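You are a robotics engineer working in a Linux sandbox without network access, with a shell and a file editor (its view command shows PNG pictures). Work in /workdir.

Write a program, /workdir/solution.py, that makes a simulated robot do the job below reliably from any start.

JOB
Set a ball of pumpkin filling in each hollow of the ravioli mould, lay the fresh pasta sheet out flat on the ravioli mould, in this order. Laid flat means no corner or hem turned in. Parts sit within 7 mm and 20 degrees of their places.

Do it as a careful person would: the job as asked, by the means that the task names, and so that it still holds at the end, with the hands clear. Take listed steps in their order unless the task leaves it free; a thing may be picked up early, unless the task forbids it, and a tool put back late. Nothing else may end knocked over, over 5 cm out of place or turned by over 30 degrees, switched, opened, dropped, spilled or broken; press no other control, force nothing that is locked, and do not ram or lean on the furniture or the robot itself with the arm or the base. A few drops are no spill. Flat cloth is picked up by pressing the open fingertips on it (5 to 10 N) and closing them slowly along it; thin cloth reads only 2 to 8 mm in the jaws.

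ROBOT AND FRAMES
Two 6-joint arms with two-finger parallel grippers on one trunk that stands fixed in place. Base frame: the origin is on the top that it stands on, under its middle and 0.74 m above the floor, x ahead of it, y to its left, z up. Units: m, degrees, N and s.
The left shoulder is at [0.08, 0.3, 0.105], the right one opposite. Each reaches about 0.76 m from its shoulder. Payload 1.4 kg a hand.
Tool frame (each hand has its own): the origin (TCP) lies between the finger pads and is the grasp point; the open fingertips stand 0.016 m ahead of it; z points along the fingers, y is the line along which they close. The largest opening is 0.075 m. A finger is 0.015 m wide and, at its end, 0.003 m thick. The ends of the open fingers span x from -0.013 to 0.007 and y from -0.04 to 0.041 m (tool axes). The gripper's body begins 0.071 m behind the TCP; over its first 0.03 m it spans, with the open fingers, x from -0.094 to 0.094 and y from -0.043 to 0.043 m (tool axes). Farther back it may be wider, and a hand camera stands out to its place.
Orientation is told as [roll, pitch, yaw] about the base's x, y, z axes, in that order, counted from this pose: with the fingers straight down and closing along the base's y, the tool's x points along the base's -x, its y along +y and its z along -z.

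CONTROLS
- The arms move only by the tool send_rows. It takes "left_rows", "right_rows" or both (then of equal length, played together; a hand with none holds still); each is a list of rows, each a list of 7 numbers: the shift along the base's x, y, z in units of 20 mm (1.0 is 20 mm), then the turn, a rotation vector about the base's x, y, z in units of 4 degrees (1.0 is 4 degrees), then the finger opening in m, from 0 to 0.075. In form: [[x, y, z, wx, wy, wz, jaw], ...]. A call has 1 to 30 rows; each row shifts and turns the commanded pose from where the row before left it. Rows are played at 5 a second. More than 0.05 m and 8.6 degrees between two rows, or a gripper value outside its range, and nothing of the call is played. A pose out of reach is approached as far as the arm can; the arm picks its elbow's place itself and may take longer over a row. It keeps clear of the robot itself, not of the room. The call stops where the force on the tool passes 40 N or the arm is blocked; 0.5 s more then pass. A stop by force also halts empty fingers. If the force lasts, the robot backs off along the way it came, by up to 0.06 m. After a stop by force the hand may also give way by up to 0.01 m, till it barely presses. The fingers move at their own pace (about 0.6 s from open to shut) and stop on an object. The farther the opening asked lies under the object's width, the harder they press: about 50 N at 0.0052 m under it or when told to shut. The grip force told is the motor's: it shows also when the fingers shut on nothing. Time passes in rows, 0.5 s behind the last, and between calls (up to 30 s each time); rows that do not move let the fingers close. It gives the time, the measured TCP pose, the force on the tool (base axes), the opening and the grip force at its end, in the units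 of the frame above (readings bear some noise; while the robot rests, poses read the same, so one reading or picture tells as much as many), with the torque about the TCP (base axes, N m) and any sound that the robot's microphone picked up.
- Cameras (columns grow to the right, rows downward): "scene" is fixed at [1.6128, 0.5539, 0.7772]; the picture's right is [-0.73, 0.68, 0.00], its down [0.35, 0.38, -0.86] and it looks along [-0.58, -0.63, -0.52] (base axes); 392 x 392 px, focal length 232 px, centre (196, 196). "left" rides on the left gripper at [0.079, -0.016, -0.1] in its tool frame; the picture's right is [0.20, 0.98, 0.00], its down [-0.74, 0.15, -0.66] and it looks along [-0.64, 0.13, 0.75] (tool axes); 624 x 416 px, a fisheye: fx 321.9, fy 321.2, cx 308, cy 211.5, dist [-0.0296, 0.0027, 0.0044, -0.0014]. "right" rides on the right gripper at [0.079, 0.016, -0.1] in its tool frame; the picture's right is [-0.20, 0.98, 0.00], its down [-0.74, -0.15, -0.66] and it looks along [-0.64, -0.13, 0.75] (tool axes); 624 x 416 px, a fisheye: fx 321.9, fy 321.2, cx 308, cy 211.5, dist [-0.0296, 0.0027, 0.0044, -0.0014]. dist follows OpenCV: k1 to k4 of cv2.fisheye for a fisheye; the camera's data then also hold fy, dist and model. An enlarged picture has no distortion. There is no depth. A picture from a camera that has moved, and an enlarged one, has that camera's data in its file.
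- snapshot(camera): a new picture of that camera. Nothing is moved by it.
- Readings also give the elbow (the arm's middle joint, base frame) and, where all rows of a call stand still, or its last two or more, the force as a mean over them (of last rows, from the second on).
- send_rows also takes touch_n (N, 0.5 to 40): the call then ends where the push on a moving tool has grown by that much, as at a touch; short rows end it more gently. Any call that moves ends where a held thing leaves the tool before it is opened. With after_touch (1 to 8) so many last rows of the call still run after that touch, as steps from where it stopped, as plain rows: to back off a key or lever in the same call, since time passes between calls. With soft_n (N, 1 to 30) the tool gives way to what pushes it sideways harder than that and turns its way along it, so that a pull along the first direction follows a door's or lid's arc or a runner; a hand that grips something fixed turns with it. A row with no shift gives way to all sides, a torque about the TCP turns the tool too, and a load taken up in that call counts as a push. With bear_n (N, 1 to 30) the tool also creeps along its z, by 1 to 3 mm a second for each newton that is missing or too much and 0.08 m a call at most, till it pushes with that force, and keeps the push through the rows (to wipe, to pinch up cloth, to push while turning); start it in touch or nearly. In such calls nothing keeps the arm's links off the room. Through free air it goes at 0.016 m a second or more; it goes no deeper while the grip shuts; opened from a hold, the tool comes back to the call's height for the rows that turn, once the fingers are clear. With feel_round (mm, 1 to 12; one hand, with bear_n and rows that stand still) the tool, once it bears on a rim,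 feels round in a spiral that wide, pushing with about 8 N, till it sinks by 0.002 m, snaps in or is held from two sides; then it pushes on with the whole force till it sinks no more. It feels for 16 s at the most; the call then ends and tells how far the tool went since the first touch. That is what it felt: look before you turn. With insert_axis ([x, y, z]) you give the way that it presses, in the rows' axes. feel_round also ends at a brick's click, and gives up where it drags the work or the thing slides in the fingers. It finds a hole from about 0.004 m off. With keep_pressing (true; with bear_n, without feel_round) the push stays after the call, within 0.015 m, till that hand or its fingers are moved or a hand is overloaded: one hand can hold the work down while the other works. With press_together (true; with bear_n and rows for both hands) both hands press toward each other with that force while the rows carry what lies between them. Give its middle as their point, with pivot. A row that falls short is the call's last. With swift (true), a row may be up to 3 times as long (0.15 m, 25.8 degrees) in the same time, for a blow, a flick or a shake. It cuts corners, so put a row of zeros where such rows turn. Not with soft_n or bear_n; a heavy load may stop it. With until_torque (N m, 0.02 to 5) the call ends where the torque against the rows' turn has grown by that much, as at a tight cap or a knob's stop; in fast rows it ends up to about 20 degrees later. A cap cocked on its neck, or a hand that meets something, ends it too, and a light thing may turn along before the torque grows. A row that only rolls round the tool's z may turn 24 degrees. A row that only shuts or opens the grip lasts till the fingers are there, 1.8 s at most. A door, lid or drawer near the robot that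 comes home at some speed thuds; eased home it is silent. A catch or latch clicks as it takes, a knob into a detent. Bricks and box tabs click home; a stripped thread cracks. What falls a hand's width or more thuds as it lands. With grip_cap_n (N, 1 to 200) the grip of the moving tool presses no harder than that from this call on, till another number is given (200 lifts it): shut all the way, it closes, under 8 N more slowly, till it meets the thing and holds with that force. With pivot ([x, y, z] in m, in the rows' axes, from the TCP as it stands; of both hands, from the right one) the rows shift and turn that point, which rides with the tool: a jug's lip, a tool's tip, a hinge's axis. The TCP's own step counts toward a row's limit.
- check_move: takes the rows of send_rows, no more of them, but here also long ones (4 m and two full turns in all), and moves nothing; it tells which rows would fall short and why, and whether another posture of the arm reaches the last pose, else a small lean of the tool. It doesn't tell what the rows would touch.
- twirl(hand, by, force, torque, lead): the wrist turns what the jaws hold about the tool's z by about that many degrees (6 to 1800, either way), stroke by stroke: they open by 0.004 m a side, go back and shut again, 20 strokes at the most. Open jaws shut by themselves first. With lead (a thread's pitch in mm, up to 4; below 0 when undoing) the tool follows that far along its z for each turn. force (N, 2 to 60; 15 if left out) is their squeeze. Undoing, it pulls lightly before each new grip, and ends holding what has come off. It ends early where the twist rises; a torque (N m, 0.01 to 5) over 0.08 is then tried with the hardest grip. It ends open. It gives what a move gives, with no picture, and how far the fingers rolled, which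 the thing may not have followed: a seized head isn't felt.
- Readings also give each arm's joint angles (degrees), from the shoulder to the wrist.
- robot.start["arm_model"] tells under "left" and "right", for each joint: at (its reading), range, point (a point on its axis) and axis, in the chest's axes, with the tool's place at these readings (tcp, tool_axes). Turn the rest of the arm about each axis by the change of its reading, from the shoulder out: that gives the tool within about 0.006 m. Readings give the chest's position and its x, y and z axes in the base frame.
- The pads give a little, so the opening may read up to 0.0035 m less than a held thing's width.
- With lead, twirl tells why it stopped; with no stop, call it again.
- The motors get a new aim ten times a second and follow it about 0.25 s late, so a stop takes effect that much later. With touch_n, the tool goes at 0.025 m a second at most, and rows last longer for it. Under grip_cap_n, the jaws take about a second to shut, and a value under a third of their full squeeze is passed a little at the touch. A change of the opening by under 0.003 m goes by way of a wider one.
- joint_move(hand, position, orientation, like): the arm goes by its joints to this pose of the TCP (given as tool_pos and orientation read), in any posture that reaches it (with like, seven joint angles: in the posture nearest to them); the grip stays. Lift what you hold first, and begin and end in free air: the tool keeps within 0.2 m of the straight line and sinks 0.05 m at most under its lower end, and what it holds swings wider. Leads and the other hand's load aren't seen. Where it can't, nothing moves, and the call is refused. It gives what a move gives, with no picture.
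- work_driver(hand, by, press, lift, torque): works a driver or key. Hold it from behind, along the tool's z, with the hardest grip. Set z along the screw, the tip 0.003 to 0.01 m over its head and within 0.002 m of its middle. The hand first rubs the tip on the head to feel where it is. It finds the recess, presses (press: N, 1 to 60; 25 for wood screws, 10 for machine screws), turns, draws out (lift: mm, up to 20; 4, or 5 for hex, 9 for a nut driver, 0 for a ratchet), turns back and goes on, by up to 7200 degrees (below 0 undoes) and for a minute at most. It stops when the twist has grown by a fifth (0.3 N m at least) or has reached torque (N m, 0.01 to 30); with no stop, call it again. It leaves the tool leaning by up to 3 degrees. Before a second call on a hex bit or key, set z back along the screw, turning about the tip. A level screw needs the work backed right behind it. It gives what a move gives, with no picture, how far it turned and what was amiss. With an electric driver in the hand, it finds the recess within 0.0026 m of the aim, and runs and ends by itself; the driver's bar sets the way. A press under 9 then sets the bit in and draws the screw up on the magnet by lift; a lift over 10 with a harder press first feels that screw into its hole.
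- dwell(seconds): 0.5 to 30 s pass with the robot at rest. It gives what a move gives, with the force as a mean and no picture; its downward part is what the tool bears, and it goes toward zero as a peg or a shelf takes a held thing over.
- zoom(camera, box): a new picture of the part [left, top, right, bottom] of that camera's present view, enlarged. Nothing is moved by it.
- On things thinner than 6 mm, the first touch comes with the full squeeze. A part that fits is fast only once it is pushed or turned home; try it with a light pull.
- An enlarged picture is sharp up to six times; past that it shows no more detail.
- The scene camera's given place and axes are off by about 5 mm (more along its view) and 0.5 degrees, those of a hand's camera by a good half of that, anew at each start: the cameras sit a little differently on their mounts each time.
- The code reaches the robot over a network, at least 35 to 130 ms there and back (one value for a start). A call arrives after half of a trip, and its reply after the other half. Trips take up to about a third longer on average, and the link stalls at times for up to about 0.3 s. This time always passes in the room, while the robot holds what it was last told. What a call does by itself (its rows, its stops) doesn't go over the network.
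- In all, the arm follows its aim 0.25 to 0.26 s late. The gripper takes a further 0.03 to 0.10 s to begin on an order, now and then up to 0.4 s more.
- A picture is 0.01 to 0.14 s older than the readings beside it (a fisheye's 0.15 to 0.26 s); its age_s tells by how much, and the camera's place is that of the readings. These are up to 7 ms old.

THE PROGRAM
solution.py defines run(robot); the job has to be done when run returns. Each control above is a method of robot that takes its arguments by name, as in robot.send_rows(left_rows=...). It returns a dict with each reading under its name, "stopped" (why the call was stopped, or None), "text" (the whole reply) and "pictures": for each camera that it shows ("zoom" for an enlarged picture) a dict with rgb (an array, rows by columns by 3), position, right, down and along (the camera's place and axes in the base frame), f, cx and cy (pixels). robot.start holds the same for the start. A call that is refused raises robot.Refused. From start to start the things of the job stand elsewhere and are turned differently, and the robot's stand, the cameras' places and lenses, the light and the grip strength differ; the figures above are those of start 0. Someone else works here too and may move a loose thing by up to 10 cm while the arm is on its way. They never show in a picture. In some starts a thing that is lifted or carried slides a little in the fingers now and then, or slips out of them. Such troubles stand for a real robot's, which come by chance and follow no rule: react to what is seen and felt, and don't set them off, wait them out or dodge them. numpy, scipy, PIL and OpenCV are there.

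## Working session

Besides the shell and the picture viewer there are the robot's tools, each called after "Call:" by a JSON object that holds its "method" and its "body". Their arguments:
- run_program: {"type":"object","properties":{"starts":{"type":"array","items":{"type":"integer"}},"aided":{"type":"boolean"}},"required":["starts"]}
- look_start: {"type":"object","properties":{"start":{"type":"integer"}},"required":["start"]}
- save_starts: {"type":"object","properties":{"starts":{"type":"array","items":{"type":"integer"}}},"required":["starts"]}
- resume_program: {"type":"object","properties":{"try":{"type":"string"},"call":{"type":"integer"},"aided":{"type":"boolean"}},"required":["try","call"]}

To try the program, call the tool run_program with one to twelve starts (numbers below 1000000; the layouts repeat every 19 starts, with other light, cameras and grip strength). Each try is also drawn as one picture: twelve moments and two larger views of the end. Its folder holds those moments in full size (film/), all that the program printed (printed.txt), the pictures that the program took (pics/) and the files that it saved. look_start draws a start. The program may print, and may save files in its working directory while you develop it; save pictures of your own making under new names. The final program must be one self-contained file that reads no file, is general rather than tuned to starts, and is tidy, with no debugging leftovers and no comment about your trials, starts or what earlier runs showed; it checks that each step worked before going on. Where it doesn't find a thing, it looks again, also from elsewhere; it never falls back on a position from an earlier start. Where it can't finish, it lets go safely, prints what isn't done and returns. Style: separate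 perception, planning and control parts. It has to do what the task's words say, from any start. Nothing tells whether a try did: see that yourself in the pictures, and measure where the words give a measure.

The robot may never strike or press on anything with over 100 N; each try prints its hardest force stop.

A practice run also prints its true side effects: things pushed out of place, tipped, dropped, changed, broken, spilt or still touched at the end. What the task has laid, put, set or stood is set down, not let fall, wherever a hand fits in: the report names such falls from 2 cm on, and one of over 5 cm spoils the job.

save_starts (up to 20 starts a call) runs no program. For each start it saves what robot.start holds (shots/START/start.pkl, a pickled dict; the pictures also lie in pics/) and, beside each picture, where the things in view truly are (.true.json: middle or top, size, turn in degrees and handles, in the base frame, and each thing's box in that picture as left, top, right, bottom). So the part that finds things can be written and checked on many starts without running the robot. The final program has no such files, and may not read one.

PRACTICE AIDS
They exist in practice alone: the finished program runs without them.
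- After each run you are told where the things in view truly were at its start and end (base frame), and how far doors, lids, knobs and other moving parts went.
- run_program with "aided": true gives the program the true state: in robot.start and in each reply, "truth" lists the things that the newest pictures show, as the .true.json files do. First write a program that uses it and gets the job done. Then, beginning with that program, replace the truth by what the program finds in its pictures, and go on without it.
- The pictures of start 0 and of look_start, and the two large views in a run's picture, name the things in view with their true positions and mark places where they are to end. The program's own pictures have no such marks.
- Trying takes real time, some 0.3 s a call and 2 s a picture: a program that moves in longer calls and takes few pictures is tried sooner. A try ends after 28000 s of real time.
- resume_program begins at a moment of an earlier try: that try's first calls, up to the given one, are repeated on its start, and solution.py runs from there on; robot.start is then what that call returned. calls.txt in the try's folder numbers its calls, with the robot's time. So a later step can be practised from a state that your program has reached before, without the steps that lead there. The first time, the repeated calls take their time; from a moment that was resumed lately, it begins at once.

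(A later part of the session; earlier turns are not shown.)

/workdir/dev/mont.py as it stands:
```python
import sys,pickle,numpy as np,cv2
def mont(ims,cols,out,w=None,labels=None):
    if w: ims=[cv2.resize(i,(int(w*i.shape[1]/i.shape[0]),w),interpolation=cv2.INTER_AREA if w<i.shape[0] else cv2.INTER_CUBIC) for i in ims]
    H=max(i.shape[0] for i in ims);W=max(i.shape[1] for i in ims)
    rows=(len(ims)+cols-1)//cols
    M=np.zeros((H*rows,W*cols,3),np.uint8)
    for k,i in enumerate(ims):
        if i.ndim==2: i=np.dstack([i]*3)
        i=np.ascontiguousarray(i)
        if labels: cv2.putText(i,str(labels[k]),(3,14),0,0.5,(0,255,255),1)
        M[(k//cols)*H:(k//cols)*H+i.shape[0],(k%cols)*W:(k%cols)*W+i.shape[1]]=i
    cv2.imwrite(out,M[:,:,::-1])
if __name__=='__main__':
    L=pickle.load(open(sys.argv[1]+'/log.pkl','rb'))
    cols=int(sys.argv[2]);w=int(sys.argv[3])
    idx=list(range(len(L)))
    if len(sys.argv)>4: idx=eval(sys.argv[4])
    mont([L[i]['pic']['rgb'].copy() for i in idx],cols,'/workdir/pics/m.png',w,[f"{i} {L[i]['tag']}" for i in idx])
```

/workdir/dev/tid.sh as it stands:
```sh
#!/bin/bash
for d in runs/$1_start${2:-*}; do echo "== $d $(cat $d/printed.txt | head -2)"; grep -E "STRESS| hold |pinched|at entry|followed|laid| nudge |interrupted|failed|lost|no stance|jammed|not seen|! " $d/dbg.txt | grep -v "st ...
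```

Call:
{"method": "run_program", "body": {"starts": [127,128,129,130,131,132,133,134,135,136,137,142]}}

```text
start 127: the program ran to its end; ended at 271 s after 231 calls; force stops 0; side effects: none; picture: runs/058_start127/film.png
truly, at the start (base frame, m): ravioli mould middle [0.401, 0.094, 0.013], turned 39.0 degrees; pumpkin filling ball middle [0.161, -0.219, 0.018], turned 48.0 degrees; pumpkin filling ball middle [0.21, -0.168, 0.018], turned 0.0 degrees; pumpkin filling ball middle [0.262, -0.127, 0.018], turned -120.0 degrees; pumpkin filling ball middle [0.114, -0.16, 0.018], turned -54.0 degrees; pumpkin filling ball middle [0.159, -0.116, 0.018], turned -175.0 degrees; pumpkin filling ball middle [0.211, -0.074, 0.018], turned 40.0 degrees; fresh pasta sheet middle [0.598, 0.286, 0.026], its own corners [[0.577, 0.172, 0.029], [0.711, 0.307, 0.028], [0.62, 0.394, 0.016], [0.494, 0.261, 0.003]], 98% lying open; ravioli mould top [0.401, 0.094, 0.026], turned 39.0 degrees; pasta board middle [0.595, 0.254, 0.014], turned 50.0 degrees; white platter middle [0.187, -0.143, 0.006], turned 42.0 degrees
truly, at the end (base frame, m): ravioli mould middle [0.401, 0.094, 0.013], turned 39.0 degrees; pumpkin filling ball middle [0.468, 0.109, 0.021], turned 101.0 degrees; pumpkin filling ball middle [0.422, 0.069, 0.021], turned 40.0 degrees; pumpkin filling ball middle [0.43, 0.156, 0.021], turned 9.0 degrees; pumpkin filling ball middle [0.382, 0.118, 0.021], turned -128.0 degrees; fresh pasta sheet middle [0.401, 0.094, 0.032], its own corners [[0.357, -0.011, 0.026], [0.515, 0.092, 0.025], [0.442, 0.197, 0.028], [0.29, 0.095, 0.025]], 100% lying open; ravioli mould top [0.401, 0.094, 0.026], turned 39.0 degrees; white platter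 middle [0.187, -0.143, 0.006], turned 42.0 degrees

start 128: the program ran to its end; ended at 319 s after 298 calls; force stops 0; side effects: none; picture: runs/058_start128/film.png
truly, at the start (base frame, m): ravioli mould middle [0.192, 0.179, 0.013], turned -86.0 degrees; pumpkin filling ball middle [0.091, 0.585, 0.018], turned -84.0 degrees; pumpkin filling ball middle [0.096, 0.514, 0.018], turned -132.0 degrees; pumpkin filling ball middle [0.092, 0.448, 0.018], turned 108.0 degrees; pumpkin filling ball middle [0.167, 0.58, 0.018], turned 174.0 degrees; pumpkin filling ball middle [0.169, 0.517, 0.018], turned 53.0 degrees; pumpkin filling ball middle [0.166, 0.45, 0.018], turned -93.0 degrees; fresh pasta sheet middle [0.131, -0.075, 0.018], its own corners [[0.069, 0.02, 0.001], [0.071, -0.17, 0.001], [0.192, -0.166, 0.029], [0.191, 0.014, 0.015]], 97% lying open; ravioli mould top [0.192, 0.179, 0.026], turned -86.0 degrees; pasta board middle [0.187, -0.12, 0.014], turned -88.0 degrees; white platter middle [0.13, 0.515, 0.006], turned -90.0 degrees
truly, at the end (base frame, m): ravioli mould middle [0.192, 0.179, 0.013], turned -86.0 degrees; pumpkin filling ball middle [0.218, 0.244, 0.021], turned 154.0 degrees; pumpkin filling ball middle [0.157, 0.24, 0.021], turned -5.0 degrees; pumpkin filling ball middle [0.227, 0.12, 0.021], turned 55.0 degrees; pumpkin filling ball middle [0.223, 0.182, 0.021], turned -48.0 degrees; pumpkin filling ball middle [0.161, 0.177, 0.021], turned -171.0 degrees; fresh pasta sheet middle [0.192, 0.183, 0.032], its own corners [[0.115, 0.267, 0.027], [0.138, 0.083, 0.027], [0.265, 0.1, 0.026], [0.243, 0.281, 0.026]], 100% lying open; ravioli mould top [0.192, 0.179, 0.026], turned -86.0 degrees; white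 platter middle [0.13, 0.515, 0.006], turned -90.0 degrees

start 129: the program ran to its end; ended at 362 s after 314 calls; force stops 0; side effects: none; picture: runs/058_start129/film.png
truly, at the start (base frame, m): ravioli mould middle [0.395, 0.079, 0.013], turned 60.0 degrees; pumpkin filling ball middle [0.261, -0.12, 0.018], turned -118.0 degrees; fresh pasta sheet middle [0.597, 0.287, 0.021], its own corners [[0.573, 0.177, 0.001], [0.707, 0.313, 0.002], [0.618, 0.395, 0.029], [0.489, 0.265, 0.022]], 96% lying open; ravioli mould top [0.395, 0.079, 0.026], turned 60.0 degrees; pasta board middle [0.599, 0.339, 0.014], turned 36.0 degrees; white platter middle [0.187, -0.141, 0.006], turned 45.0 degrees
truly, at the end (base frame, m): ravioli mould middle [0.395, 0.079, 0.013], turned 60.0 degrees; pumpkin filling ball middle [0.453, 0.116, 0.021], turned 103.0 degrees; pumpkin filling ball middle [0.392, 0.012, 0.021], turned 35.0 degrees; pumpkin filling ball middle [0.422, 0.063, 0.021], turned -91.0 degrees; pumpkin filling ball middle [0.399, 0.149, 0.021], turned -21.0 degrees; pumpkin filling ball middle [0.337, 0.04, 0.021], turned -141.0 degrees; pumpkin filling ball middle [0.367, 0.094, 0.021], turned 76.0 degrees; fresh pasta sheet middle [0.394, 0.078, 0.032], its own corners [[0.402, -0.035, 0.027], [0.497, 0.126, 0.027], [0.386, 0.188, 0.028], [0.295, 0.033, 0.027]], 100% lying open; ravioli mould top [0.395, 0.079, 0.026], turned 60.0 degrees; white platter middle [0.187, -0.141, 0.006], turned 45.0 degrees

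start 130: the program ran to its end; ended at 270 s after 234 calls; force stops 0; side effects: none; picture: runs/058_start130/film.png
truly, at the start (base frame, m): ravioli mould middle [0.411, 0.093, 0.013], turned 28.0 degrees; pumpkin filling ball middle [0.246, -0.094, 0.018], turned -112.0 degrees; fresh pasta sheet middle [0.597, 0.287, 0.027], its own corners [[0.573, 0.18, 0.001], [0.711, 0.307, 0.029], [0.618, 0.394, 0.017], [0.487, 0.266, 0.028]], 100% lying open; ravioli mould top [0.411, 0.093, 0.026], turned 28.0 degrees; pasta board middle [0.607, 0.298, 0.014], turned 29.0 degrees; white platter middle [0.175, -0.122, 0.006], turned 51.0 degrees
truly, at the end (base frame, m): ravioli mould middle [0.411, 0.093, 0.013], turned 28.0 degrees; pumpkin filling ball middle [0.481, 0.094, 0.021], turned 108.0 degrees; pumpkin filling ball middle [0.427, 0.066, 0.021], turned 46.0 degrees; pumpkin filling ball middle [0.451, 0.149, 0.021], turned -68.0 degrees; pumpkin filling ball middle [0.37, 0.036, 0.021], turned 0.0 degrees; pumpkin filling ball middle [0.396, 0.121, 0.021], turned -117.0 degrees; pumpkin filling ball middle [0.342, 0.091, 0.021], turned 83.0 degrees; fresh pasta sheet middle [0.41, 0.092, 0.032], its own corners [[0.356, -0.009, 0.027], [0.524, 0.078, 0.027], [0.461, 0.19, 0.028], [0.301, 0.104, 0.027]], 100% lying open; ravioli mould top [0.411, 0.093, 0.026], turned 28.0 degrees

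start 131: the program ran to its end; ended at 312 s after 271 calls; force stops 0; side effects: none; picture: runs/058_start131/film.png
truly, at the start (base frame, m): ravioli mould middle [0.388, 0.069, 0.013], turned 29.0 degrees; pumpkin filling ball middle [0.254, -0.12, 0.018], turned -119.0 degrees; fresh pasta sheet middle [0.597, 0.287, 0.023], its own corners [[0.576, 0.18, 0.001], [0.703, 0.305, 0.004], [0.617, 0.395, 0.024], [0.487, 0.265, 0.029]], 99% lying open; ravioli mould top [0.388, 0.069, 0.026], turned 29.0 degrees; pasta board middle [0.558, 0.304, 0.014], turned 14.0 degrees; white platter middle [0.18, -0.138, 0.006], turned 43.0 degrees
truly, at the end (base frame, m): ravioli mould middle [0.388, 0.069, 0.013], turned 29.0 degrees; pumpkin filling ball middle [0.456, 0.072, 0.021], turned 99.0 degrees; pumpkin filling ball middle [0.405, 0.042, 0.021], turned 37.0 degrees; pumpkin filling ball middle [0.427, 0.127, 0.021], turned -79.0 degrees; pumpkin filling ball middle [0.348, 0.01, 0.021], turned 19.0 degrees; pumpkin filling ball middle [0.374, 0.095, 0.021], turned -130.0 degrees; pumpkin filling ball middle [0.314, 0.067, 0.021], turned 60.0 degrees; fresh pasta sheet middle [0.391, 0.069, 0.032], its own corners [[0.343, -0.034, 0.027], [0.505, 0.06, 0.027], [0.438, 0.169, 0.028], [0.281, 0.076, 0.027]], 100% lying open; ravioli mould top [0.388, 0.069, 0.026], turned 29.0 degrees; white platter middle [0.18, -0.138, 0.006], turned 43.0 degrees

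start 132: the program ran to its end; ended at 616 s after 838 calls; force stops 0; side effects: none; picture: runs/058_start132/film.png
truly, at the start (base frame, m): ravioli mould middle [0.409, 0.084, 0.013], turned 26.0 degrees; pumpkin filling ball middle [0.156, -0.214, 0.018], turned 45.0 degrees; pumpkin filling ball middle [0.208, -0.165, 0.018], turned -3.0 degrees; pumpkin filling ball middle [0.261, -0.126, 0.018], turned -123.0 degrees; pumpkin filling ball middle [0.112, -0.153, 0.018], turned -56.0 degrees; pumpkin filling ball middle [0.159, -0.111, 0.018], turned -177.0 degrees; pumpkin filling ball middle [0.213, -0.071, 0.018], turned 37.0 degrees; fresh pasta sheet middle [0.598, 0.286, 0.026], its own corners [[0.577, 0.175, 0.017], [0.707, 0.308, 0.013], [0.617, 0.396, 0.029], [0.494, 0.265, 0.001]], 99% lying open; ravioli mould top [0.409, 0.084, 0.026], turned 26.0 degrees; pasta board middle [0.619, 0.306, 0.014], turned 68.0 degrees; white platter middle [0.186, -0.14, 0.006], turned 39.0 degrees
truly, at the end (base frame, m): ravioli mould middle [0.409, 0.084, 0.013], turned 26.0 degrees; pumpkin filling ball middle [0.479, 0.082, 0.021], turned 128.0 degrees; pumpkin filling ball middle [0.423, 0.054, 0.021], turned 37.0 degrees; pumpkin filling ball middle [0.452, 0.138, 0.021], turned -80.0 degrees; pumpkin filling ball middle [0.395, 0.113, 0.021], turned -132.0 degrees; pumpkin filling ball middle [0.34, 0.085, 0.021], turned 65.0 degrees; fresh pasta sheet middle [0.41, 0.083, 0.032], its own corners [[0.361, -0.017, 0.027], [0.523, 0.069, 0.027], [0.461, 0.181, 0.028], [0.302, 0.096, 0.027]], 100% lying open; ravioli mould top [0.409, 0.084, 0.026], turned 26.0 degrees; white platter middle [0.186, -0.14, 0.006], turned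 39.0 degrees

start 133: the program ran to its end; ended at 266 s after 255 calls; force stops 0; side effects: none; picture: runs/058_start133/film.png
truly, at the start (base frame, m): ravioli mould middle [0.407, 0.087, 0.013], turned 40.0 degrees; fresh pasta sheet middle [0.596, 0.286, 0.023], its own corners [[0.577, 0.172, 0.026], [0.704, 0.307, 0.001], [0.618, 0.396, 0.03], [0.488, 0.267, 0.026]], 99% lying open; ravioli mould top [0.407, 0.087, 0.026], turned 40.0 degrees; pasta board middle [0.566, 0.305, 0.014], turned 81.0 degrees; white platter middle [0.169, -0.124, 0.006], turned 46.0 degrees
truly, at the end (base frame, m): ravioli mould middle [0.407, 0.087, 0.013], turned 40.0 degrees; pumpkin filling ball middle [0.474, 0.104, 0.021], turned 107.0 degrees; pumpkin filling ball middle [0.427, 0.063, 0.021], turned 44.0 degrees; pumpkin filling ball middle [0.435, 0.152, 0.021], turned -73.0 degrees; pumpkin filling ball middle [0.38, 0.023, 0.021], turned 26.0 degrees; pumpkin filling ball middle [0.388, 0.111, 0.021], turned -122.0 degrees; pumpkin filling ball middle [0.34, 0.071, 0.021], turned 73.0 degrees; fresh pasta sheet middle [0.405, 0.09, 0.032], its own corners [[0.371, -0.019, 0.027], [0.518, 0.099, 0.027], [0.435, 0.196, 0.028], [0.295, 0.08, 0.027]], 100% lying open; ravioli mould top [0.407, 0.087, 0.026], turned 40.0 degrees; white platter middle [0.169, -0.124, 0.006], turned 46.0 degrees

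start 134: the program ran to its end; ended at 368 s after 332 calls; force stops 0; side effects: none; picture: runs/058_start134/film.png
truly, at the start (base frame, m): ravioli mould middle [0.206, 0.22, 0.013], turned -95.0 degrees; pumpkin filling ball middle [0.104, 0.591, 0.018], turned -90.0 degrees; pumpkin filling ball middle [0.102, 0.52, 0.018], turned -137.0 degrees; pumpkin filling ball middle [0.092, 0.455, 0.018], turned 102.0 degrees; pumpkin filling ball middle [0.178, 0.579, 0.018], turned 169.0 degrees; pumpkin filling ball middle [0.175, 0.516, 0.018], turned 48.0 degrees; pumpkin filling ball middle [0.165, 0.45, 0.018], turned -98.0 degrees; fresh pasta sheet middle [0.131, -0.076, 0.016], its own corners [[0.069, 0.018, 0.001], [0.07, -0.172, 0.001], [0.191, -0.166, 0.029], [0.191, 0.018, 0.032]], 95% lying open; pasta board middle [0.187, -0.112, 0.014], turned -109.0 degrees; white platter middle [0.136, 0.518, 0.006], turned -95.0 degrees
truly, at the end (base frame, m): ravioli mould middle [0.206, 0.22, 0.013], turned -95.0 degrees; pumpkin filling ball middle [0.235, 0.217, 0.021], turned 161.0 degrees; pumpkin filling ball middle [0.182, 0.283, 0.021], turned 18.0 degrees; pumpkin filling ball middle [0.231, 0.156, 0.021], turned 58.0 degrees; pumpkin filling ball middle [0.243, 0.279, 0.021], turned -28.0 degrees; pumpkin filling ball middle [0.175, 0.224, 0.021], turned -162.0 degrees; fresh pasta sheet middle [0.202, 0.22, 0.033], its own corners [[0.145, 0.313, 0.027], [0.134, 0.13, 0.027], [0.26, 0.128, 0.028], [0.265, 0.306, 0.027]], 95% lying open; ravioli mould top [0.206, 0.22, 0.026], turned -95.0 degrees; white platter middle [0.136, 0.518, 0.006], turned -95.0 degrees; pasta board middle [0.187, -0.112, 0.014], turned -109.0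 degrees

start 135: the program ran to its end; ended at 371 s after 326 calls; force stops 0; side effects: none; picture: runs/058_start135/film.png
truly, at the start (base frame, m): ravioli mould middle [0.4, 0.122, 0.013], turned 49.0 degrees; pumpkin filling ball middle [0.254, -0.11, 0.018], turned -117.0 degrees; fresh pasta sheet middle [0.597, 0.287, 0.024], its own corners [[0.573, 0.178, 0.001], [0.707, 0.312, 0.01], [0.617, 0.396, 0.029], [0.487, 0.265, 0.029]], 99% lying open; ravioli mould top [0.4, 0.122, 0.026], turned 49.0 degrees; pasta board middle [0.587, 0.313, 0.014], turned 37.0 degrees; white platter middle [0.18, -0.131, 0.006], turned 45.0 degrees
truly, at the end (base frame, m): ravioli mould middle [0.4, 0.122, 0.013], turned 49.0 degrees; pumpkin filling ball middle [0.466, 0.147, 0.021], turned 111.0 degrees; pumpkin filling ball middle [0.426, 0.103, 0.021], turned 46.0 degrees; pumpkin filling ball middle [0.417, 0.188, 0.021], turned -69.0 degrees; pumpkin filling ball middle [0.384, 0.053, 0.021], turned 28.0 degrees; pumpkin filling ball middle [0.376, 0.141, 0.021], turned -121.0 degrees; pumpkin filling ball middle [0.335, 0.094, 0.021], turned 73.0 degrees; fresh pasta sheet middle [0.398, 0.118, 0.032], its own corners [[0.384, 0.004, 0.027], [0.508, 0.147, 0.027], [0.411, 0.227, 0.028], [0.291, 0.092, 0.027]], 100% lying open; ravioli mould top [0.4, 0.122, 0.026], turned 49.0 degrees; white platter middle [0.18, -0.131, 0.006], turned 45.0 degrees

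start 136: the program ran to its end; ended at 314 s after 276 calls; force stops 0; side effects: none; picture: runs/058_start136/film.png
truly, at the start (base frame, m): ravioli mould middle [0.387, 0.072, 0.013], turned 50.0 degrees; pumpkin filling ball middle [0.254, -0.11, 0.018], turned -117.0 degrees; fresh pasta sheet middle [0.597, 0.286, 0.024], its own corners [[0.575, 0.178, 0.001], [0.711, 0.307, 0.023], [0.617, 0.395, 0.029], [0.49, 0.266, 0.015]], 99% lying open; ravioli mould top [0.387, 0.072, 0.026], turned 50.0 degrees; pasta board middle [0.615, 0.325, 0.014], turned 30.0 degrees; white platter middle [0.18, -0.131, 0.006], turned 45.0 degrees
truly, at the end (base frame, m): ravioli mould middle [0.386, 0.072, 0.013], turned 50.0 degrees; pumpkin filling ball middle [0.451, 0.099, 0.021], turned 102.0 degrees; pumpkin filling ball middle [0.411, 0.051, 0.021], turned 39.0 degrees; pumpkin filling ball middle [0.404, 0.14, 0.021], turned -78.0 degrees; pumpkin filling ball middle [0.372, 0.005, 0.021], turned 20.0 degrees; pumpkin filling ball middle [0.363, 0.092, 0.021], turned -129.0 degrees; pumpkin filling ball middle [0.322, 0.046, 0.021], turned 69.0 degrees; fresh pasta sheet middle [0.388, 0.073, 0.032], its own corners [[0.369, -0.04, 0.027], [0.5, 0.096, 0.025], [0.405, 0.182, 0.029], [0.282, 0.054, 0.027]], 100% lying open; ravioli mould top [0.386, 0.072, 0.026], turned 50.0 degrees; white platter middle [0.18, -0.131, 0.006], turned 45.0 degrees

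start 137: the program ran to its end; ended at 329 s after 295 calls; force stops 0; side effects: none; picture: runs/058_start137/film.png
truly, at the start (base frame, m): ravioli mould middle [0.391, 0.091, 0.013], turned 53.0 degrees; pumpkin filling ball middle [0.254, -0.114, 0.018], turned -119.0 degrees; fresh pasta sheet middle [0.597, 0.287, 0.025], its own corners [[0.572, 0.177, 0.009], [0.704, 0.313, 0.001], [0.617, 0.396, 0.029], [0.487, 0.266, 0.029]], 99% lying open; ravioli mould top [0.391, 0.091, 0.026], turned 53.0 degrees; pasta board middle [0.569, 0.286, 0.014], turned 49.0 degrees; white platter middle [0.18, -0.133, 0.006], turned 43.0 degrees
truly, at the end (base frame, m): ravioli mould middle [0.391, 0.091, 0.013], turned 53.0 degrees; pumpkin filling ball middle [0.451, 0.121, 0.021], turned 104.0 degrees; pumpkin filling ball middle [0.38, 0.02, 0.021], turned 32.0 degrees; pumpkin filling ball middle [0.404, 0.163, 0.021], turned -69.0 degrees; pumpkin filling ball middle [0.415, 0.072, 0.021], turned -31.0 degrees; pumpkin filling ball middle [0.324, 0.058, 0.021], turned -149.0 degrees; pumpkin filling ball middle [0.366, 0.109, 0.021], turned 79.0 degrees; fresh pasta sheet middle [0.387, 0.088, 0.032], its own corners [[0.385, -0.026, 0.027], [0.494, 0.129, 0.027], [0.389, 0.199, 0.027], [0.284, 0.048, 0.027]], 100% lying open; ravioli mould top [0.391, 0.091, 0.026], turned 53.0 degrees; white platter middle [0.18, -0.133, 0.006], turned 43.0 degrees

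start 142: the program ran to its end; ended at 275 s after 258 calls; force stops 0; side effects: none; picture: runs/058_start142/film.png
truly, at the start (base frame, m): ravioli mould middle [0.213, 0.207, 0.013], turned -80.0 degrees; pumpkin filling ball middle [0.09, 0.589, 0.018], turned -87.0 degrees; pumpkin filling ball middle [0.092, 0.518, 0.018], turned -134.0 degrees; pumpkin filling ball middle [0.085, 0.453, 0.018], turned 105.0 degrees; pumpkin filling ball middle [0.165, 0.581, 0.018], turned 172.0 degrees; pumpkin filling ball middle [0.165, 0.518, 0.018], turned 51.0 degrees; pumpkin filling ball middle [0.159, 0.452, 0.018], turned -95.0 degrees; fresh pasta sheet middle [0.131, -0.075, 0.023], its own corners [[0.07, 0.02, 0.001], [0.072, -0.17, 0.003], [0.193, -0.166, 0.029], [0.193, 0.018, 0.029]], 99% lying open; ravioli mould top [0.213, 0.207, 0.026], turned -80.0 degrees; pasta board middle [0.162, -0.072, 0.014], turned -94.0 degrees; white platter middle [0.126, 0.518, 0.006], turned -92.0 degrees
truly, at the end (base frame, m): ravioli mould middle [0.213, 0.207, 0.013], turned -80.0 degrees; pumpkin filling ball middle [0.194, 0.142, 0.021], turned 138.0 degrees; pumpkin filling ball middle [0.234, 0.274, 0.021], turned 136.0 degrees; pumpkin filling ball middle [0.17, 0.265, 0.021], turned 73.0 degrees; pumpkin filling ball middle [0.254, 0.153, 0.021], turned 68.0 degrees; pumpkin filling ball middle [0.244, 0.215, 0.021], turned -38.0 degrees; pumpkin filling ball middle [0.182, 0.202, 0.021], turned -160.0 degrees; fresh pasta sheet middle [0.212, 0.207, 0.032], its own corners [[0.13, 0.286, 0.027], [0.168, 0.102, 0.027], [0.292, 0.131, 0.027], [0.255, 0.309, 0.027]], 100% lying open; ravioli mould top [0.213, 0.207, 0.026],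 turned -80.0 degrees; white platter middle [0.126, 0.518, 0.006], turned -92.0 degrees
```

```bash
cd /workdir && dev/tid.sh 058; for s in 132; do wc -l runs/058_start$s/dbg.txt; done
```

```text
== runs/058_start127 

148 hold left 1 -21 4
184 pinched 3.0
186 balls at entry [1.7 1.2 1. ] 3.0
196 laid [-3.4 0.5] -6 90 RUCK  > [66.1 0.] [14.4 0.] 0 0
211 laid [3.6 2.8] -8 64  > [-31. -40.] [ 0. -6.] 0 0
227 laid [ 1.4 -1.3] -7 46 
== runs/058_start128 

222 hold left -1 0 0
251 ! ['stopped in row 3 (left hand): the held thing left the tool; the commanded pose is now the measured one'] [0.1424, -0.0604,
253 pinched 3.3
255 balls at entry [1.2 1.3 0.9 0.8 0.9 0.7] 3.3
265 laid [-2.6 -5.5] 2 0 RUCK  > [66.9 0.] [13.6 0.] 0 0
280 laid [ 5.2 -5.6] 5 14  > [-31. 40.] [0. 8.] 0 0
294 laid [ 2.5 -1.1] 4 0 
== runs/058_start129 

196 hold left 1 -21 0
227 pinched 2.0
229 balls at entry [1.1 0.6 1.3] 2.0
238 laid [ 7.4 -1. ] 2 80 RUCK  > [-70. 0.] [-8. 0.] 0 0
253 laid [ 1.9 -2.6] 2 12 RUCK  > [71.4 0.] [10. 0.] 0 0
266 laid [ 5.7 -3.5] 1 33  > [-70. 0.] [-6.6 0.] 0 0
280 laid [ 1.2 -3.7] 1 18  > [-31. 44.] [0. 6.8] 0 9
295 laid [0.8 3.1] -1 19  > [-31. -44.] [ 0. -3.6] 0 0
310 laid [-0.2 0.9] -1 0 
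== runs/058_start130 

172 hold left 1 -18 16
204 pinched 2.2
206 balls at entry [2.8 1.5 0.7 1.1] 2.2
215 laid [0.3 0.6] 1 17  > [69.8 0.] [10.7 0.] 0 0
230 laid [1.1 1.6] 0 55 
== runs/058_start131 

83 ! ["left hand out of reach, approached as far as the arm can: row 1 (row 1: the arm would meet the robot's body; short by 0.005
83 interrupted out of reach
192 hold left 1 -6 20
223 pinched 2.5
226 balls at entry [1.3 0.2 0.8 0.3] 2.5
236 laid [-3.7 -1.9] 2 163 RUCK  > [65.8 0.] [14.7 0.] 0 0
252 laid [ 1.8 -5.9] 4 30  > [-31. 40.] [0. 8.] 0 9
267 laid [-2.6 0.9] 2 19 
== runs/058_start132 

68 interrupted no clear way
176 mould lost
312 no stance [ 147.6 -236.8 27. ]
363 interrupted no clear way
463 no stance [ 145.1 -239.6 28.6]
468 take failed right [ 421. -314.2 24.1] pitch -36 50.0
474 take failed right [ 570.1 -441.2 -4.3] pitch -36 50.0
476 no stance [ 651.5 -504.5 17.3]
483 interrupted no clear way
583 no stance [ 145.8 -239.2 28.1]
633 interrupted no clear way
694 sheet not seen
715 hold left 1 -24 8
744 ! ['stopped in row 7 (left hand): the held thing left the tool; the commanded pose is now the measured one'] [0.5911, 0.2515, 
746 pinched 2.1
749 balls at entry [1.5 1.4 1.4] 2.1
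759 laid [ 15.4 -20.5] 24 113 RUCK  > [-31. 10.] [ 0. 22.] 0 6
772 laid [ 5.8 -6.8] 14 268  > [-31. 34.] [ 0. 19.9] 1 12
786 laid [-1.2 9.2] 6 89  > [ 31. -36.] [ 0. -11.1] 0 0
803 laid [ 0.5 -2.8] 3 45  > [70. 0.] [10.5 0.] 0 0
820 laid [ 3.3 -4.5] 3 100  > [-31. 42.] [0. 8.1] 0 9
834 laid [0.1 1.8] 3 135 
== runs/058_start133 

84 ! ["left hand out of reach, approached as far as the arm can: row 2 (row 2: the arm would meet the robot's body; short by 0.005
84 interrupted out of reach
176 hold left 1 -15 12
207 pinched 2.2
209 balls at entry [1.1 2.3 1.9 1.1] 2.2
218 laid [1.6 6.3] -5 2  > [71.1 0.] [10. 0.] 0 0
234 laid [3. 7.3] -5 53  > [-31. -38.] [ 0. -10.] 0 0
251 laid [-0. -2.7] -1 0 
== runs/058_start134 

231 hold left -1 0 0
262 pinched 2.7
264 balls at entry [0.5 0.6 0.6 0.5 0.7 0.5] 2.7
274 laid [ 8.3 -12.9] 8 291 RUCK  > [-31. 30.] [ 0. 18.] 0 0
290 laid [4. 1.] 4 0  > [73.5 0.] [10. 0.] 57 0
311 laid [6.7 1.2] 3 0 RUCK  > [-70. 0.] [-8.1 0.] 0 0
328 laid [0.2 2.6] 3 0 
== runs/058_start135 

185 hold left 1 -18 0
216 ! ['stopped in row 3 (left hand): the held thing left the tool; the commanded pose is now the measured one'] [0.5497, 0.2416, 
218 pinched 3.1
221 balls at entry [56.6 0.4 0.3 0.3] 3.1
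232 laid [4.9 4.8] -1 14 RUCK  > [-31. -42.] [ 0. -14.] 0 0
250 laid [ 3.2 -9.4] 5 236  > [72.7 0.] [10. 0.] 0 0
265 laid [ 4.6 -11. ] 4 209  > [-31. 34.] [ 0. 16.3] 0 6
280 laid [-1. 3.] 0 38  > [ 31. -44.] [ 0. -2.7] 0 0
294 laid [-1.3 1.5] 0 35 RUCK  > [68.2 0.] [12.3 0.] 0 0
309 laid [3.8 0.8] 0 67  > [-72. 0.] [-3.3 0.] 0 0
322 laid [1.8 1.2] 0 25 
== runs/058_start136 

82 ! ["left hand out of reach, approached as far as the arm can: row 2 (row 2: the arm would meet the robot's body; short by 0.005
82 interrupted out of reach
201 hold left 1 -24 0
231 pinched 2.1
233 balls at entry [1.2 1.3 1.4] 2.1
242 laid [-3.1 2.2] -1 17  > [66.4 0.] [14.1 0.] 0 0
257 laid [-1.6 3. ] -3 58  > [ 31. -46.] [ 0. -4.] 0 0
272 laid [-0.7 1.3] -3 65 
== runs/058_start137 

161 hold left 1 -15 0
191 ! ['stopped in row 7 (left hand): the held thing left the tool; the commanded pose is now the measured one'] [0.5456, 0.2369, 
193 pinched 2.4
195 balls at entry [1.7 1.8 1.8 2.1] 2.4
205 laid [-2. -9.9] 9 215 RUCK  > [67.5 0.] [13. 0.] 0 0
219 laid [ 7.3 -11.6] 9 171 RUCK  > [-31. 30.] [ 0. 16.] 0 6
233 laid [1.6 1.1] 4 0 RUCK  > [71.1 0.] [10. 0.] 0 0
248 laid [11.3 2.9] 1 86  > [-66. 0.] [-11.5 0.] 0 0
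262 laid [-1.3 -0. ] 3 55 RUCK  > [68.2 0.] [12.3 0.] 0 0
277 laid [13. -0.5] 2 108  > [-64. 0.] [-13. 0.] 0 0
291 laid [ 1.1 -1.4] 3 35 
== runs/058_start142 

85 mould lost
92 mould lost
184 hold left -1 0 4
214 pinched 2.9
216 balls at entry [1.1 0.7 1.1 1.7 1.3 1.3] 2.9
225 laid [-2.3 -2.5] 0 0 RUCK  > [67.2 0.] [13.3 0.] 0 0
240 laid [ 4.5 -2. ] 2 0  > [-72. 0.] [-6. 0.] 0 0
254 laid [ 0.4 -1.4] 1 0 
73 runs/058_start132/dbg.txt
```

View /workdir/runs/058_start134/film.png

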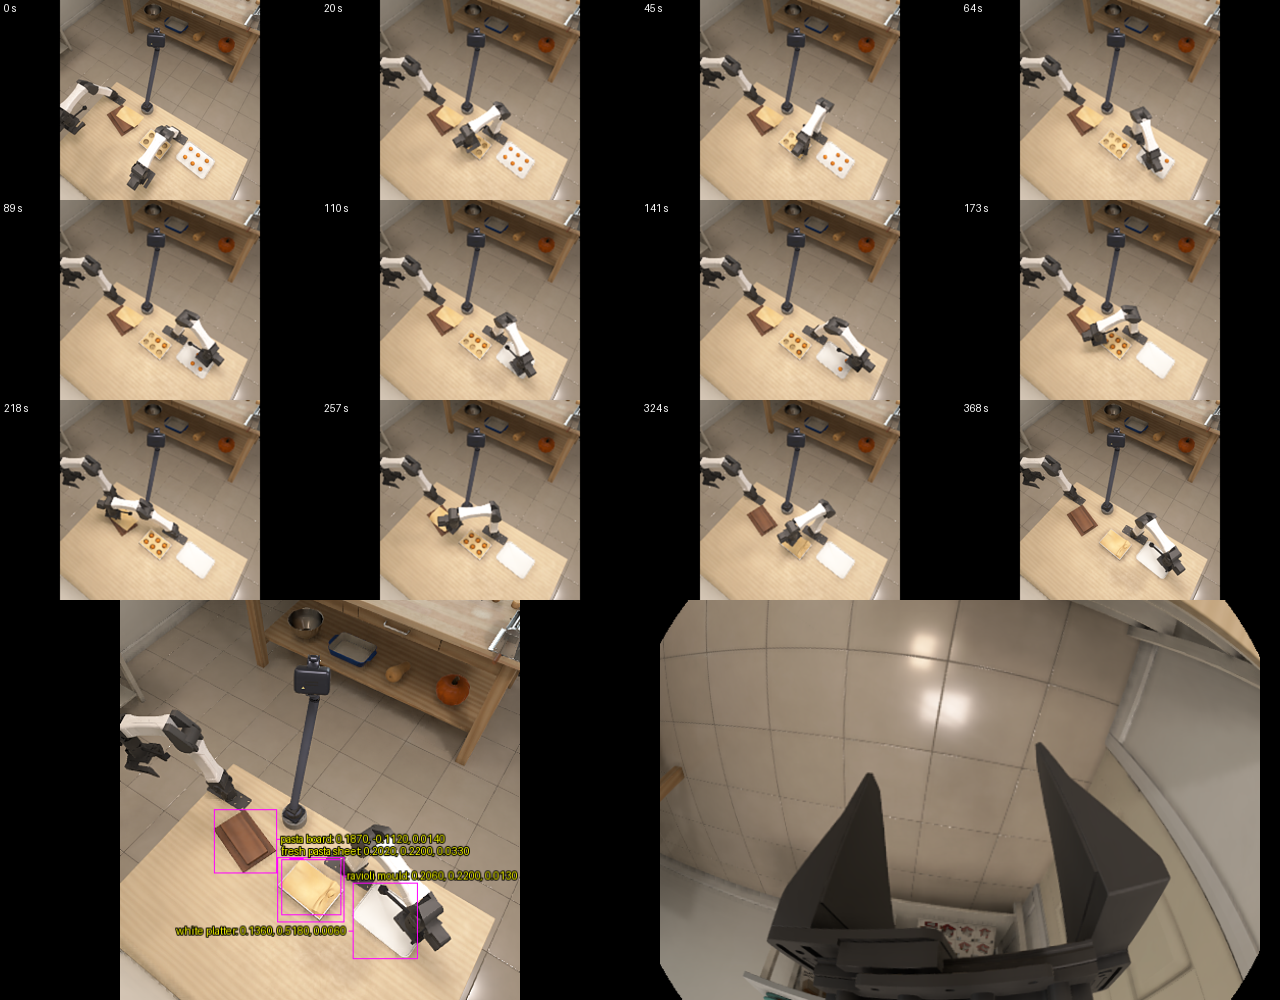

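```bash
cd /workdir && cat /tmp/t17.py; cat dev/laid.py; cat dev/ld.py; grep -E "nudge|laid|end " runs/058_start134/dbg.txt | cut -c1-200
```

```text
exec(open('/workdir/dev/ld.py').read())
ims=[]
for spec in sys.argv[1:]:
    r,*ks=spec.split(':');L=[e for e in load(r) if e.get('extra') and e['extra'][0]=='laid']
    for k in ks:
        e=L[int(k)];v=hv(e);m=Pose(*e['extra'][1]);x,y=np.meshgrid(np.arange(-0.125,0.125,0.0006),np.arange(0.1,-0.1,-0.0006))
        P=np.dstack([x,y,0*x]);P[...,2]=hem_height(P)
        im=v.read(v.project(m.world(P)))[0];im=np.clip((im-0.45*np.median(im,(0,1)))*190/np.median(im[...,0])/0.55,0,255).astype(np.uint8).copy()
        cells,cover=cover_map(v,m,0.001);s0=place_cover(cells,cover);s1,_,a=sheet_on_mould(v,m)
        c=cv2.remap(cover,((x+0.2)/0.001).astype(np.float32),((y+0.2)/0.001).astype(np.float32),1);c=np.dstack([(c*100+128).astype(np.uint8)]*3).copy()
        for s,col in ((s1,(0,0,255)),):
            Q=s.world([[a*LAID[0],b*LAID[1],0] for a,b in((1,1),(1,-1),(-1,-1),(-1,1))]);q=np.c_[(Q[:,0]+0.125)/0.0006,(0.1-Q[:,1])/0.0006].astype(np.int32)
            for i in (im,c): cv2.polylines(i,[q],True,col,1)
        cv2.putText(im,r[:3]+r[9:]+f' {k} {s1.p[:2]*1e3} {s1.yaw:.0f} {a*1e6:.0f}',(4,14),0,0.5,(255,0,0),1);[cv2.rectangle(im,(int((0.125-h[0])/0.0006),int((0.1-h[1])/0.0006)),(int((0.125+h[0])/0.0006),int((0.1+h[1])/0.0006)),(0,160,0),1) for h in (MOULD,)];ims.append(im)
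while len(ims)%3: ims.append(ims[0]*0)
cv2.imwrite('/workdir/pics/m.png',np.vstack([np.hstack(ims[i:i+3]) for i in range(0,len(ims),3)])[...,::-1])
exec(open('/workdir/dev/ld.py').read())
ims=[]
for r in sys.argv[1:]:
    L=load(r)
    for e in [e for e in L if e.get('extra') and e['extra'][0]=='laid']:
        v=hv(e);m=Pose(*e['extra'][1]);x,y=np.meshgrid(np.arange(-0.125,0.125,0.0006),np.arange(0.09,-0.09,-0.0006))
        P=np.dstack([x,y,0*x]);P[...,2]=hem_height(P)
        im=v.read(v.project(m.world(P)))[0];im=np.clip((im-0.45*np.median(im,(0,1)))*190/np.median(im[...,0])/0.55,0,255).astype(np.uint8).copy()
        for a in (-0.1,-0.09,0.09,0.1): cv2.line(im,(int((a+0.125)/0.0006),140),(int((a+0.125)/0.0006),160),(255,0,0),1)
        cv2.putText(im,r[:3]+r[9:]+' '+e['tag'],(4,14),0,0.5,(255,0,0),1);ims.append(im)
while len(ims)%3: ims.append(ims[0]*0)
cv2.imwrite('/workdir/pics/m.png',np.vstack([np.hstack(ims[i:i+3]) for i in range(0,len(ims),3)])[...,::-1])
import sys,glob,pickle,time,json
sys.path.insert(0,'/workdir/dev')
exec(''.join(open(f).read() for f in sorted(glob.glob('/workdir/src/*.py'))))
from mont import mont
np.set_printoptions(precision=1,suppress=True,linewidth=200)
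def truth_of(s):
    return json.load(open(f'/workdir/shots/{s%19}/pics/000_scene.true.json'))['things']
def th(T,n): return [t for t in T if t['name']==n]
def draw(im,view,P,col=(0,0,255),r=1):
    for u,v in view.project(np.array(P).reshape(-1,3)):
        if abs(u)<5000 and abs(v)<5000: cv2.circle(im,(int(round(u)),int(round(v))),r,col,-1)
def draw_mould(im,view,m):
    sp=np.array([direction(a) for a in range(0,360,30)])
    draw(im,view,m.world((HOLLOWS[:,None]+HOLLOW_RADIUS*sp).reshape(-1,3)));draw(im,view,m.world(rectangle_outline(LINING,0.012)[0]))
def debug(*a): pass
def hv(e,mt=np.zeros(3)):
    if e['cam']=='scene': return View(e['pic'])
    t=Pose(e['p'],e['R']);return hand_view(e['pic'],t,Pose(*e['true']) if 'true' in e else t,e['w'],e.get('mount',mt),e.get('gains',1.0))
def load(run): return pickle.load(open(glob.glob(f'/workdir/runs/{run}*/log.pkl')[0] if not run[-1].isdigit() else f'/workdir/runs/{run}/log.pkl','rb'))
def tpose(t,z): return Pose(at_height(t['centre'],z),about_z(t['yaw']))
[269 297s] end [57.   0.3 13.4] 2.7
[274 304s] laid [  8.3 -12.9] 8 291 RUCK  
[282 314s] nudge [-31.  30.   0.] [ 0. 18.  0.] 0 0 [-30.7  30.3   1.9] [ 1.2  0.2 18.5]
[286 319s] nudged [-34.4  46.2   1.2] [ 5.4  0.7 22.2]
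[290 323s] laid [4. 1.] 4 0   
[304 333s] nudge [73.5  0.   0. ] [10.  0.  0.] 57 0 [73.2 -0.7  3.2] [ 1.1  1.6 12.3]
[307 336s] nudged [82.9  0.7  2.3] [-0.4 -3.4  6.5]
[311 341s] laid [6.7 1.2] 3 0 RUCK  
[318 350s] nudge [-70.   0.   0.] [-8.1  0.   0. ] 0 0 [-69.7   0.8   1.9] [ 3.4 -0.9 18.1]
[323 356s] nudged [-76.    4.2   1.5] [ 3.3  4.9 17.6]
[328 361s] laid [0.2 2.6] 3 0   
```

```bash
cd /workdir && cut -c1-170 runs/058_start132/dbg.txt | head -60
```

```text
[7 8s] gains [101.8 100.   99.2]
[7 8s] survey left [408.5  72.   26. ] 23.6
[61 61s] put 3 err [ 0.6 -0.9  0.4]
[68 67s] interrupted no clear way
[112 90s] resync [1.4 4.8 6.5] [ 0.1  0.2 -0.3]
[157 134s] resync [-3.4 -0.2  2.4] [-0.4  0.   0.1]
[176 154s] mould lost
[179 156s] survey left [409.8  72.9  25.8] 23.8
[179 156s] inspect [1 1 0 1 0 1] [1 1 0 1 0 1] 
[182 159s] resync [ 1.7  2.6 -3.6] [0.5 0.4 0.3]
[272 195s] gains [101.1 100.   98.2]
[272 195s] survey right [409.   95.2  26. ] 25.9
[272 195s] inspect [1 1 1 1 0 1] [1 1 1 1 1 1] 
[312 195s] no stance [ 147.6 -236.8   27. ]
[363 237s] interrupted no clear way
[463 258s] no stance [ 145.1 -239.6   28.6]
[468 277s] take failed right [ 421.  -314.2   24.1] pitch -36 50.0
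[472 280s] resync [-0.3  2.   3.6] [-0.1 -0.4 -0.1]
[474 282s] take failed right [ 570.1 -441.2   -4.3] pitch -36 50.0
[476 287s] no stance [ 651.5 -504.5   17.3]
[483 298s] interrupted no clear way
[583 319s] no stance [ 145.8 -239.2   28.1]
[633 352s] interrupted no clear way
[677 387s] survey left [409.6  70.   27.4] 23.5
[677 387s] inspect [1 1 1 1 0 1] [1 1 1 1 0 1] 
[681 393s] sheet [602.  286.7] -136.7 footing -2 
[688 406s] bears 8.4 7.5
[688 406s] slide [28.  8.] True [ 7.1 -3.8 15.7]
[694 416s] sheet not seen
[700 429s] sheet [630.  297.3] -147.8 footing 4 
[702 437s] resync [ 0.1 -1.2 -4.2] [ 0.2  0.4 -0.1]
[708 444s] bears 7.1 7.9
[708 444s] slide [12. -8.] True [ 0.8 -1.6 12.4]
[712 452s] resync [ 4.5 -0.2  2. ] [-0.8 -0.4 -0.1]
[714 453s] sheet [637.  291.1] -143.1 footing 19 
[715 453s] hold left 1 -24 8
[721 464s] lane [408.7  69.3  34.4] -153.0 skew -3.6 [-4.2  0.3 -1.2]
[724 467s] survey left [410.3  70.2  26.5] -156.3
[726 470s] resync [-2.3 -0.2  3.7] [ 0.4  0.2 -0.1]
[731 474s]    apparent [-14.6   3.9   0. ] -0.9 3
[733 477s] resync [-1.4  1.9 -3.6] [ 0.1  1.  -0.5]
[735 478s]    hem [-1.3  2.4  0. ] -0.5 0.97
[742 486s] bears 8.3 9.9
[743 486s]    hem [0.8 0.7 0. ] 0.2 0.99
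[743 486s] touch -8.2 [66.  -0.6 17.6] 0.3
[744 490s] ! ['stopped in row 7 (left hand): the held thing left the tool; the commanded pose is now the measured one'] [0.5911, 0.2515, 0.0553] [2.7, 48.3, 0.0, 53.2, 56
[746 493s] pinched 2.1
[747 499s] resync [-1.6 -0.4 -4.5] [-0.1  1.   0.4]
[749 500s]    balls at entry [1.5 1.4 1.4] 2.1
[754 512s] end [57.  -5.4 13. ] 2.1
[759 519s] laid [ 15.4 -20.5] 24 113 RUCK  
[766 528s] bears 3.1 9.5
[766 528s] nudge [-31.  10.   0.] [ 0. 22.  0.] 0 6 [-31.7   9.3   4. ] [ 1.5 -3.   9.7]
[768 531s] nudged [-32.1  31.1   3.6] [-5.1  3.1  1.9]
[772 535s] laid [ 5.8 -6.8] 14 268   
[774 539s] resync [2.5 2.7 2.2] [ 0.6 -0.5 -0.6]
[779 545s] bears 5.7 10.3
[779 545s] nudge [-31.  34.   0.] [ 0.  19.9  0. ] 1 12 [-29.3  32.8   5.8] [ 1.6 -1.3 11. ]
[781 548s] nudged [-29.7  53.4   5.6] [-4.2  4.1  5.7]
[784 552s] resync [-1.4 -3.  -2.6] [-0.3 -0.3  0.4]
```

```bash
cd /workdir && python3 dev/laid.py 058_start134 058_start132 2>&1 | tail -3
```

```text
(no output)
```

View /workdir/pics/m.png

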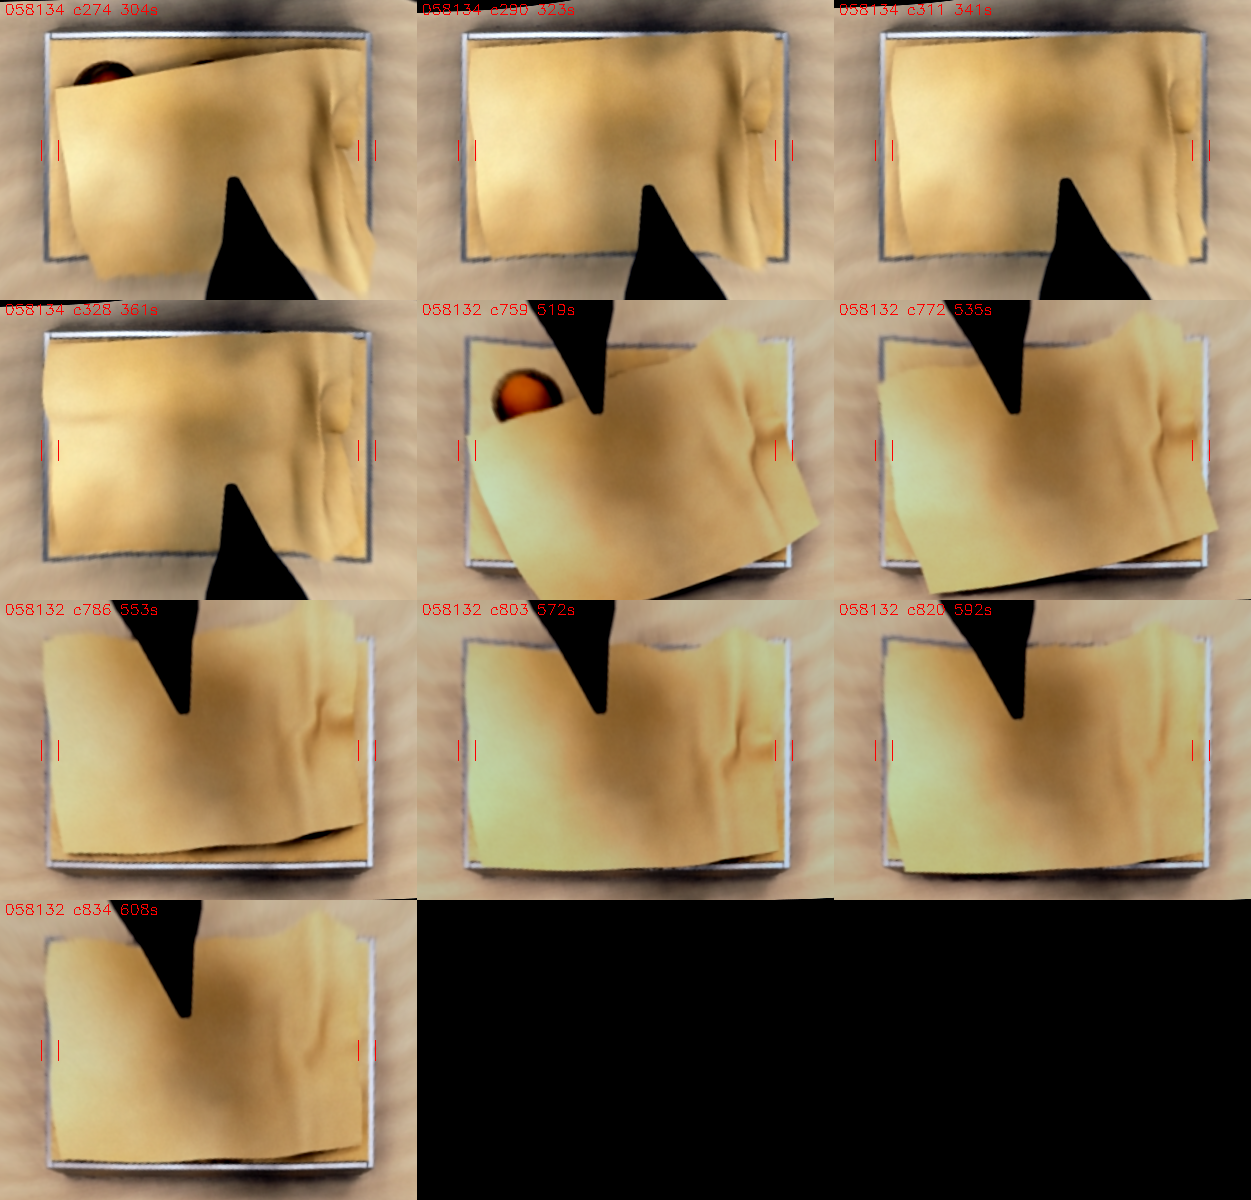

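```bash
cd /workdir && head -c 600 runs/058_start132/calls.txt; echo; awk 'NR>=272 && NR<=680' runs/058_start132/calls.txt | cut -c1-110 | awk '{k=$0; gsub(/[0-9.\-]+/,"",k); if(k==p){n++}else{if(p!="")print f" x"n; p=k; f=$0; n=1}} END{print f" x"n}' | head -70
```

```text
1 0.1 s zoom
2 0.7 s zoom
3 0.9 s check_move
4 5.0 s send_rows
5 5.1 s check_move
6 7.9 s send_rows
7 8.0 s snapshot
8 8.5 s check_move
9 8.6 s check_move
10 8.7 s check_move
11 12.1 s send_rows
12 12.2 s snapshot
13 12.4 s check_move
14 14.4 s send_rows
15 14.5 s snapshot
16 16.0 s send_rows
17 16.1 s snapshot
18 17.4 s send_rows
19 18.4 s send_rows
20 21.3 s send_rows
21 21.4 s check_move
22 21.5 s check_move
23 24.9 s send_rows
24 25.0 s snapshot
25 25.9 s send_rows
26 27.1 s send_rows
27 28.2 s send_rows
28 28.3 s snapshot
29 29.4 s send_rows
30 30.4 s send_rows
31 30.6 s snapshot
32 32.1 
272 195.2 s snapshot x1
273 196.0 s check_move x41
314 213.2 s send_rows x1
315 213.3 s snapshot x1
316 213.6 s check_move x41
357 226.8 s send_rows x1
358 227.0 s check_move x3
361 234.2 s send_rows x2
363 237.5 s snapshot x1
364 238.8 s send_rows x1
365 239.1 s check_move x57
422 254.7 s send_rows x2
424 258.4 s check_move x43
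467 276.9 s send_rows x1
468 277.0 s snapshot x1
469 277.4 s check_move x3
472 280.5 s send_rows x2
474 281.6 s snapshot x1
475 282.1 s check_move x1
476 287.3 s send_rows x1
477 287.6 s zoom x1
478 288.0 s check_move x3
481 295.0 s send_rows x2
483 298.3 s snapshot x1
484 299.5 s send_rows x1
485 299.7 s check_move x57
542 315.2 s send_rows x2
544 318.9 s check_move x40
584 332.2 s zoom x2
586 332.9 s check_move x41
627 341.7 s send_rows x1
628 342.0 s check_move x3
631 349.0 s send_rows x2
633 352.3 s snapshot x1
634 353.6 s send_rows x1
635 353.8 s check_move x15
650 358.7 s send_rows x1
651 358.8 s snapshot x1
652 360.1 s send_rows x1
653 360.2 s snapshot x1
654 361.5 s send_rows x5
659 367.4 s check_move x2
661 372.9 s send_rows x1
662 373.0 s snapshot x1
663 374.2 s send_rows x4
667 377.3 s snapshot x1
668 378.6 s send_rows x4
672 381.8 s snapshot x1
673 383.3 s send_rows x2
675 384.3 s check_move x1
676 387.1 s send_rows x1
677 387.2 s snapshot x1
678 387.6 s zoom x1
679 389.3 s check_move x1
680 392.7 s send_rows x1
```

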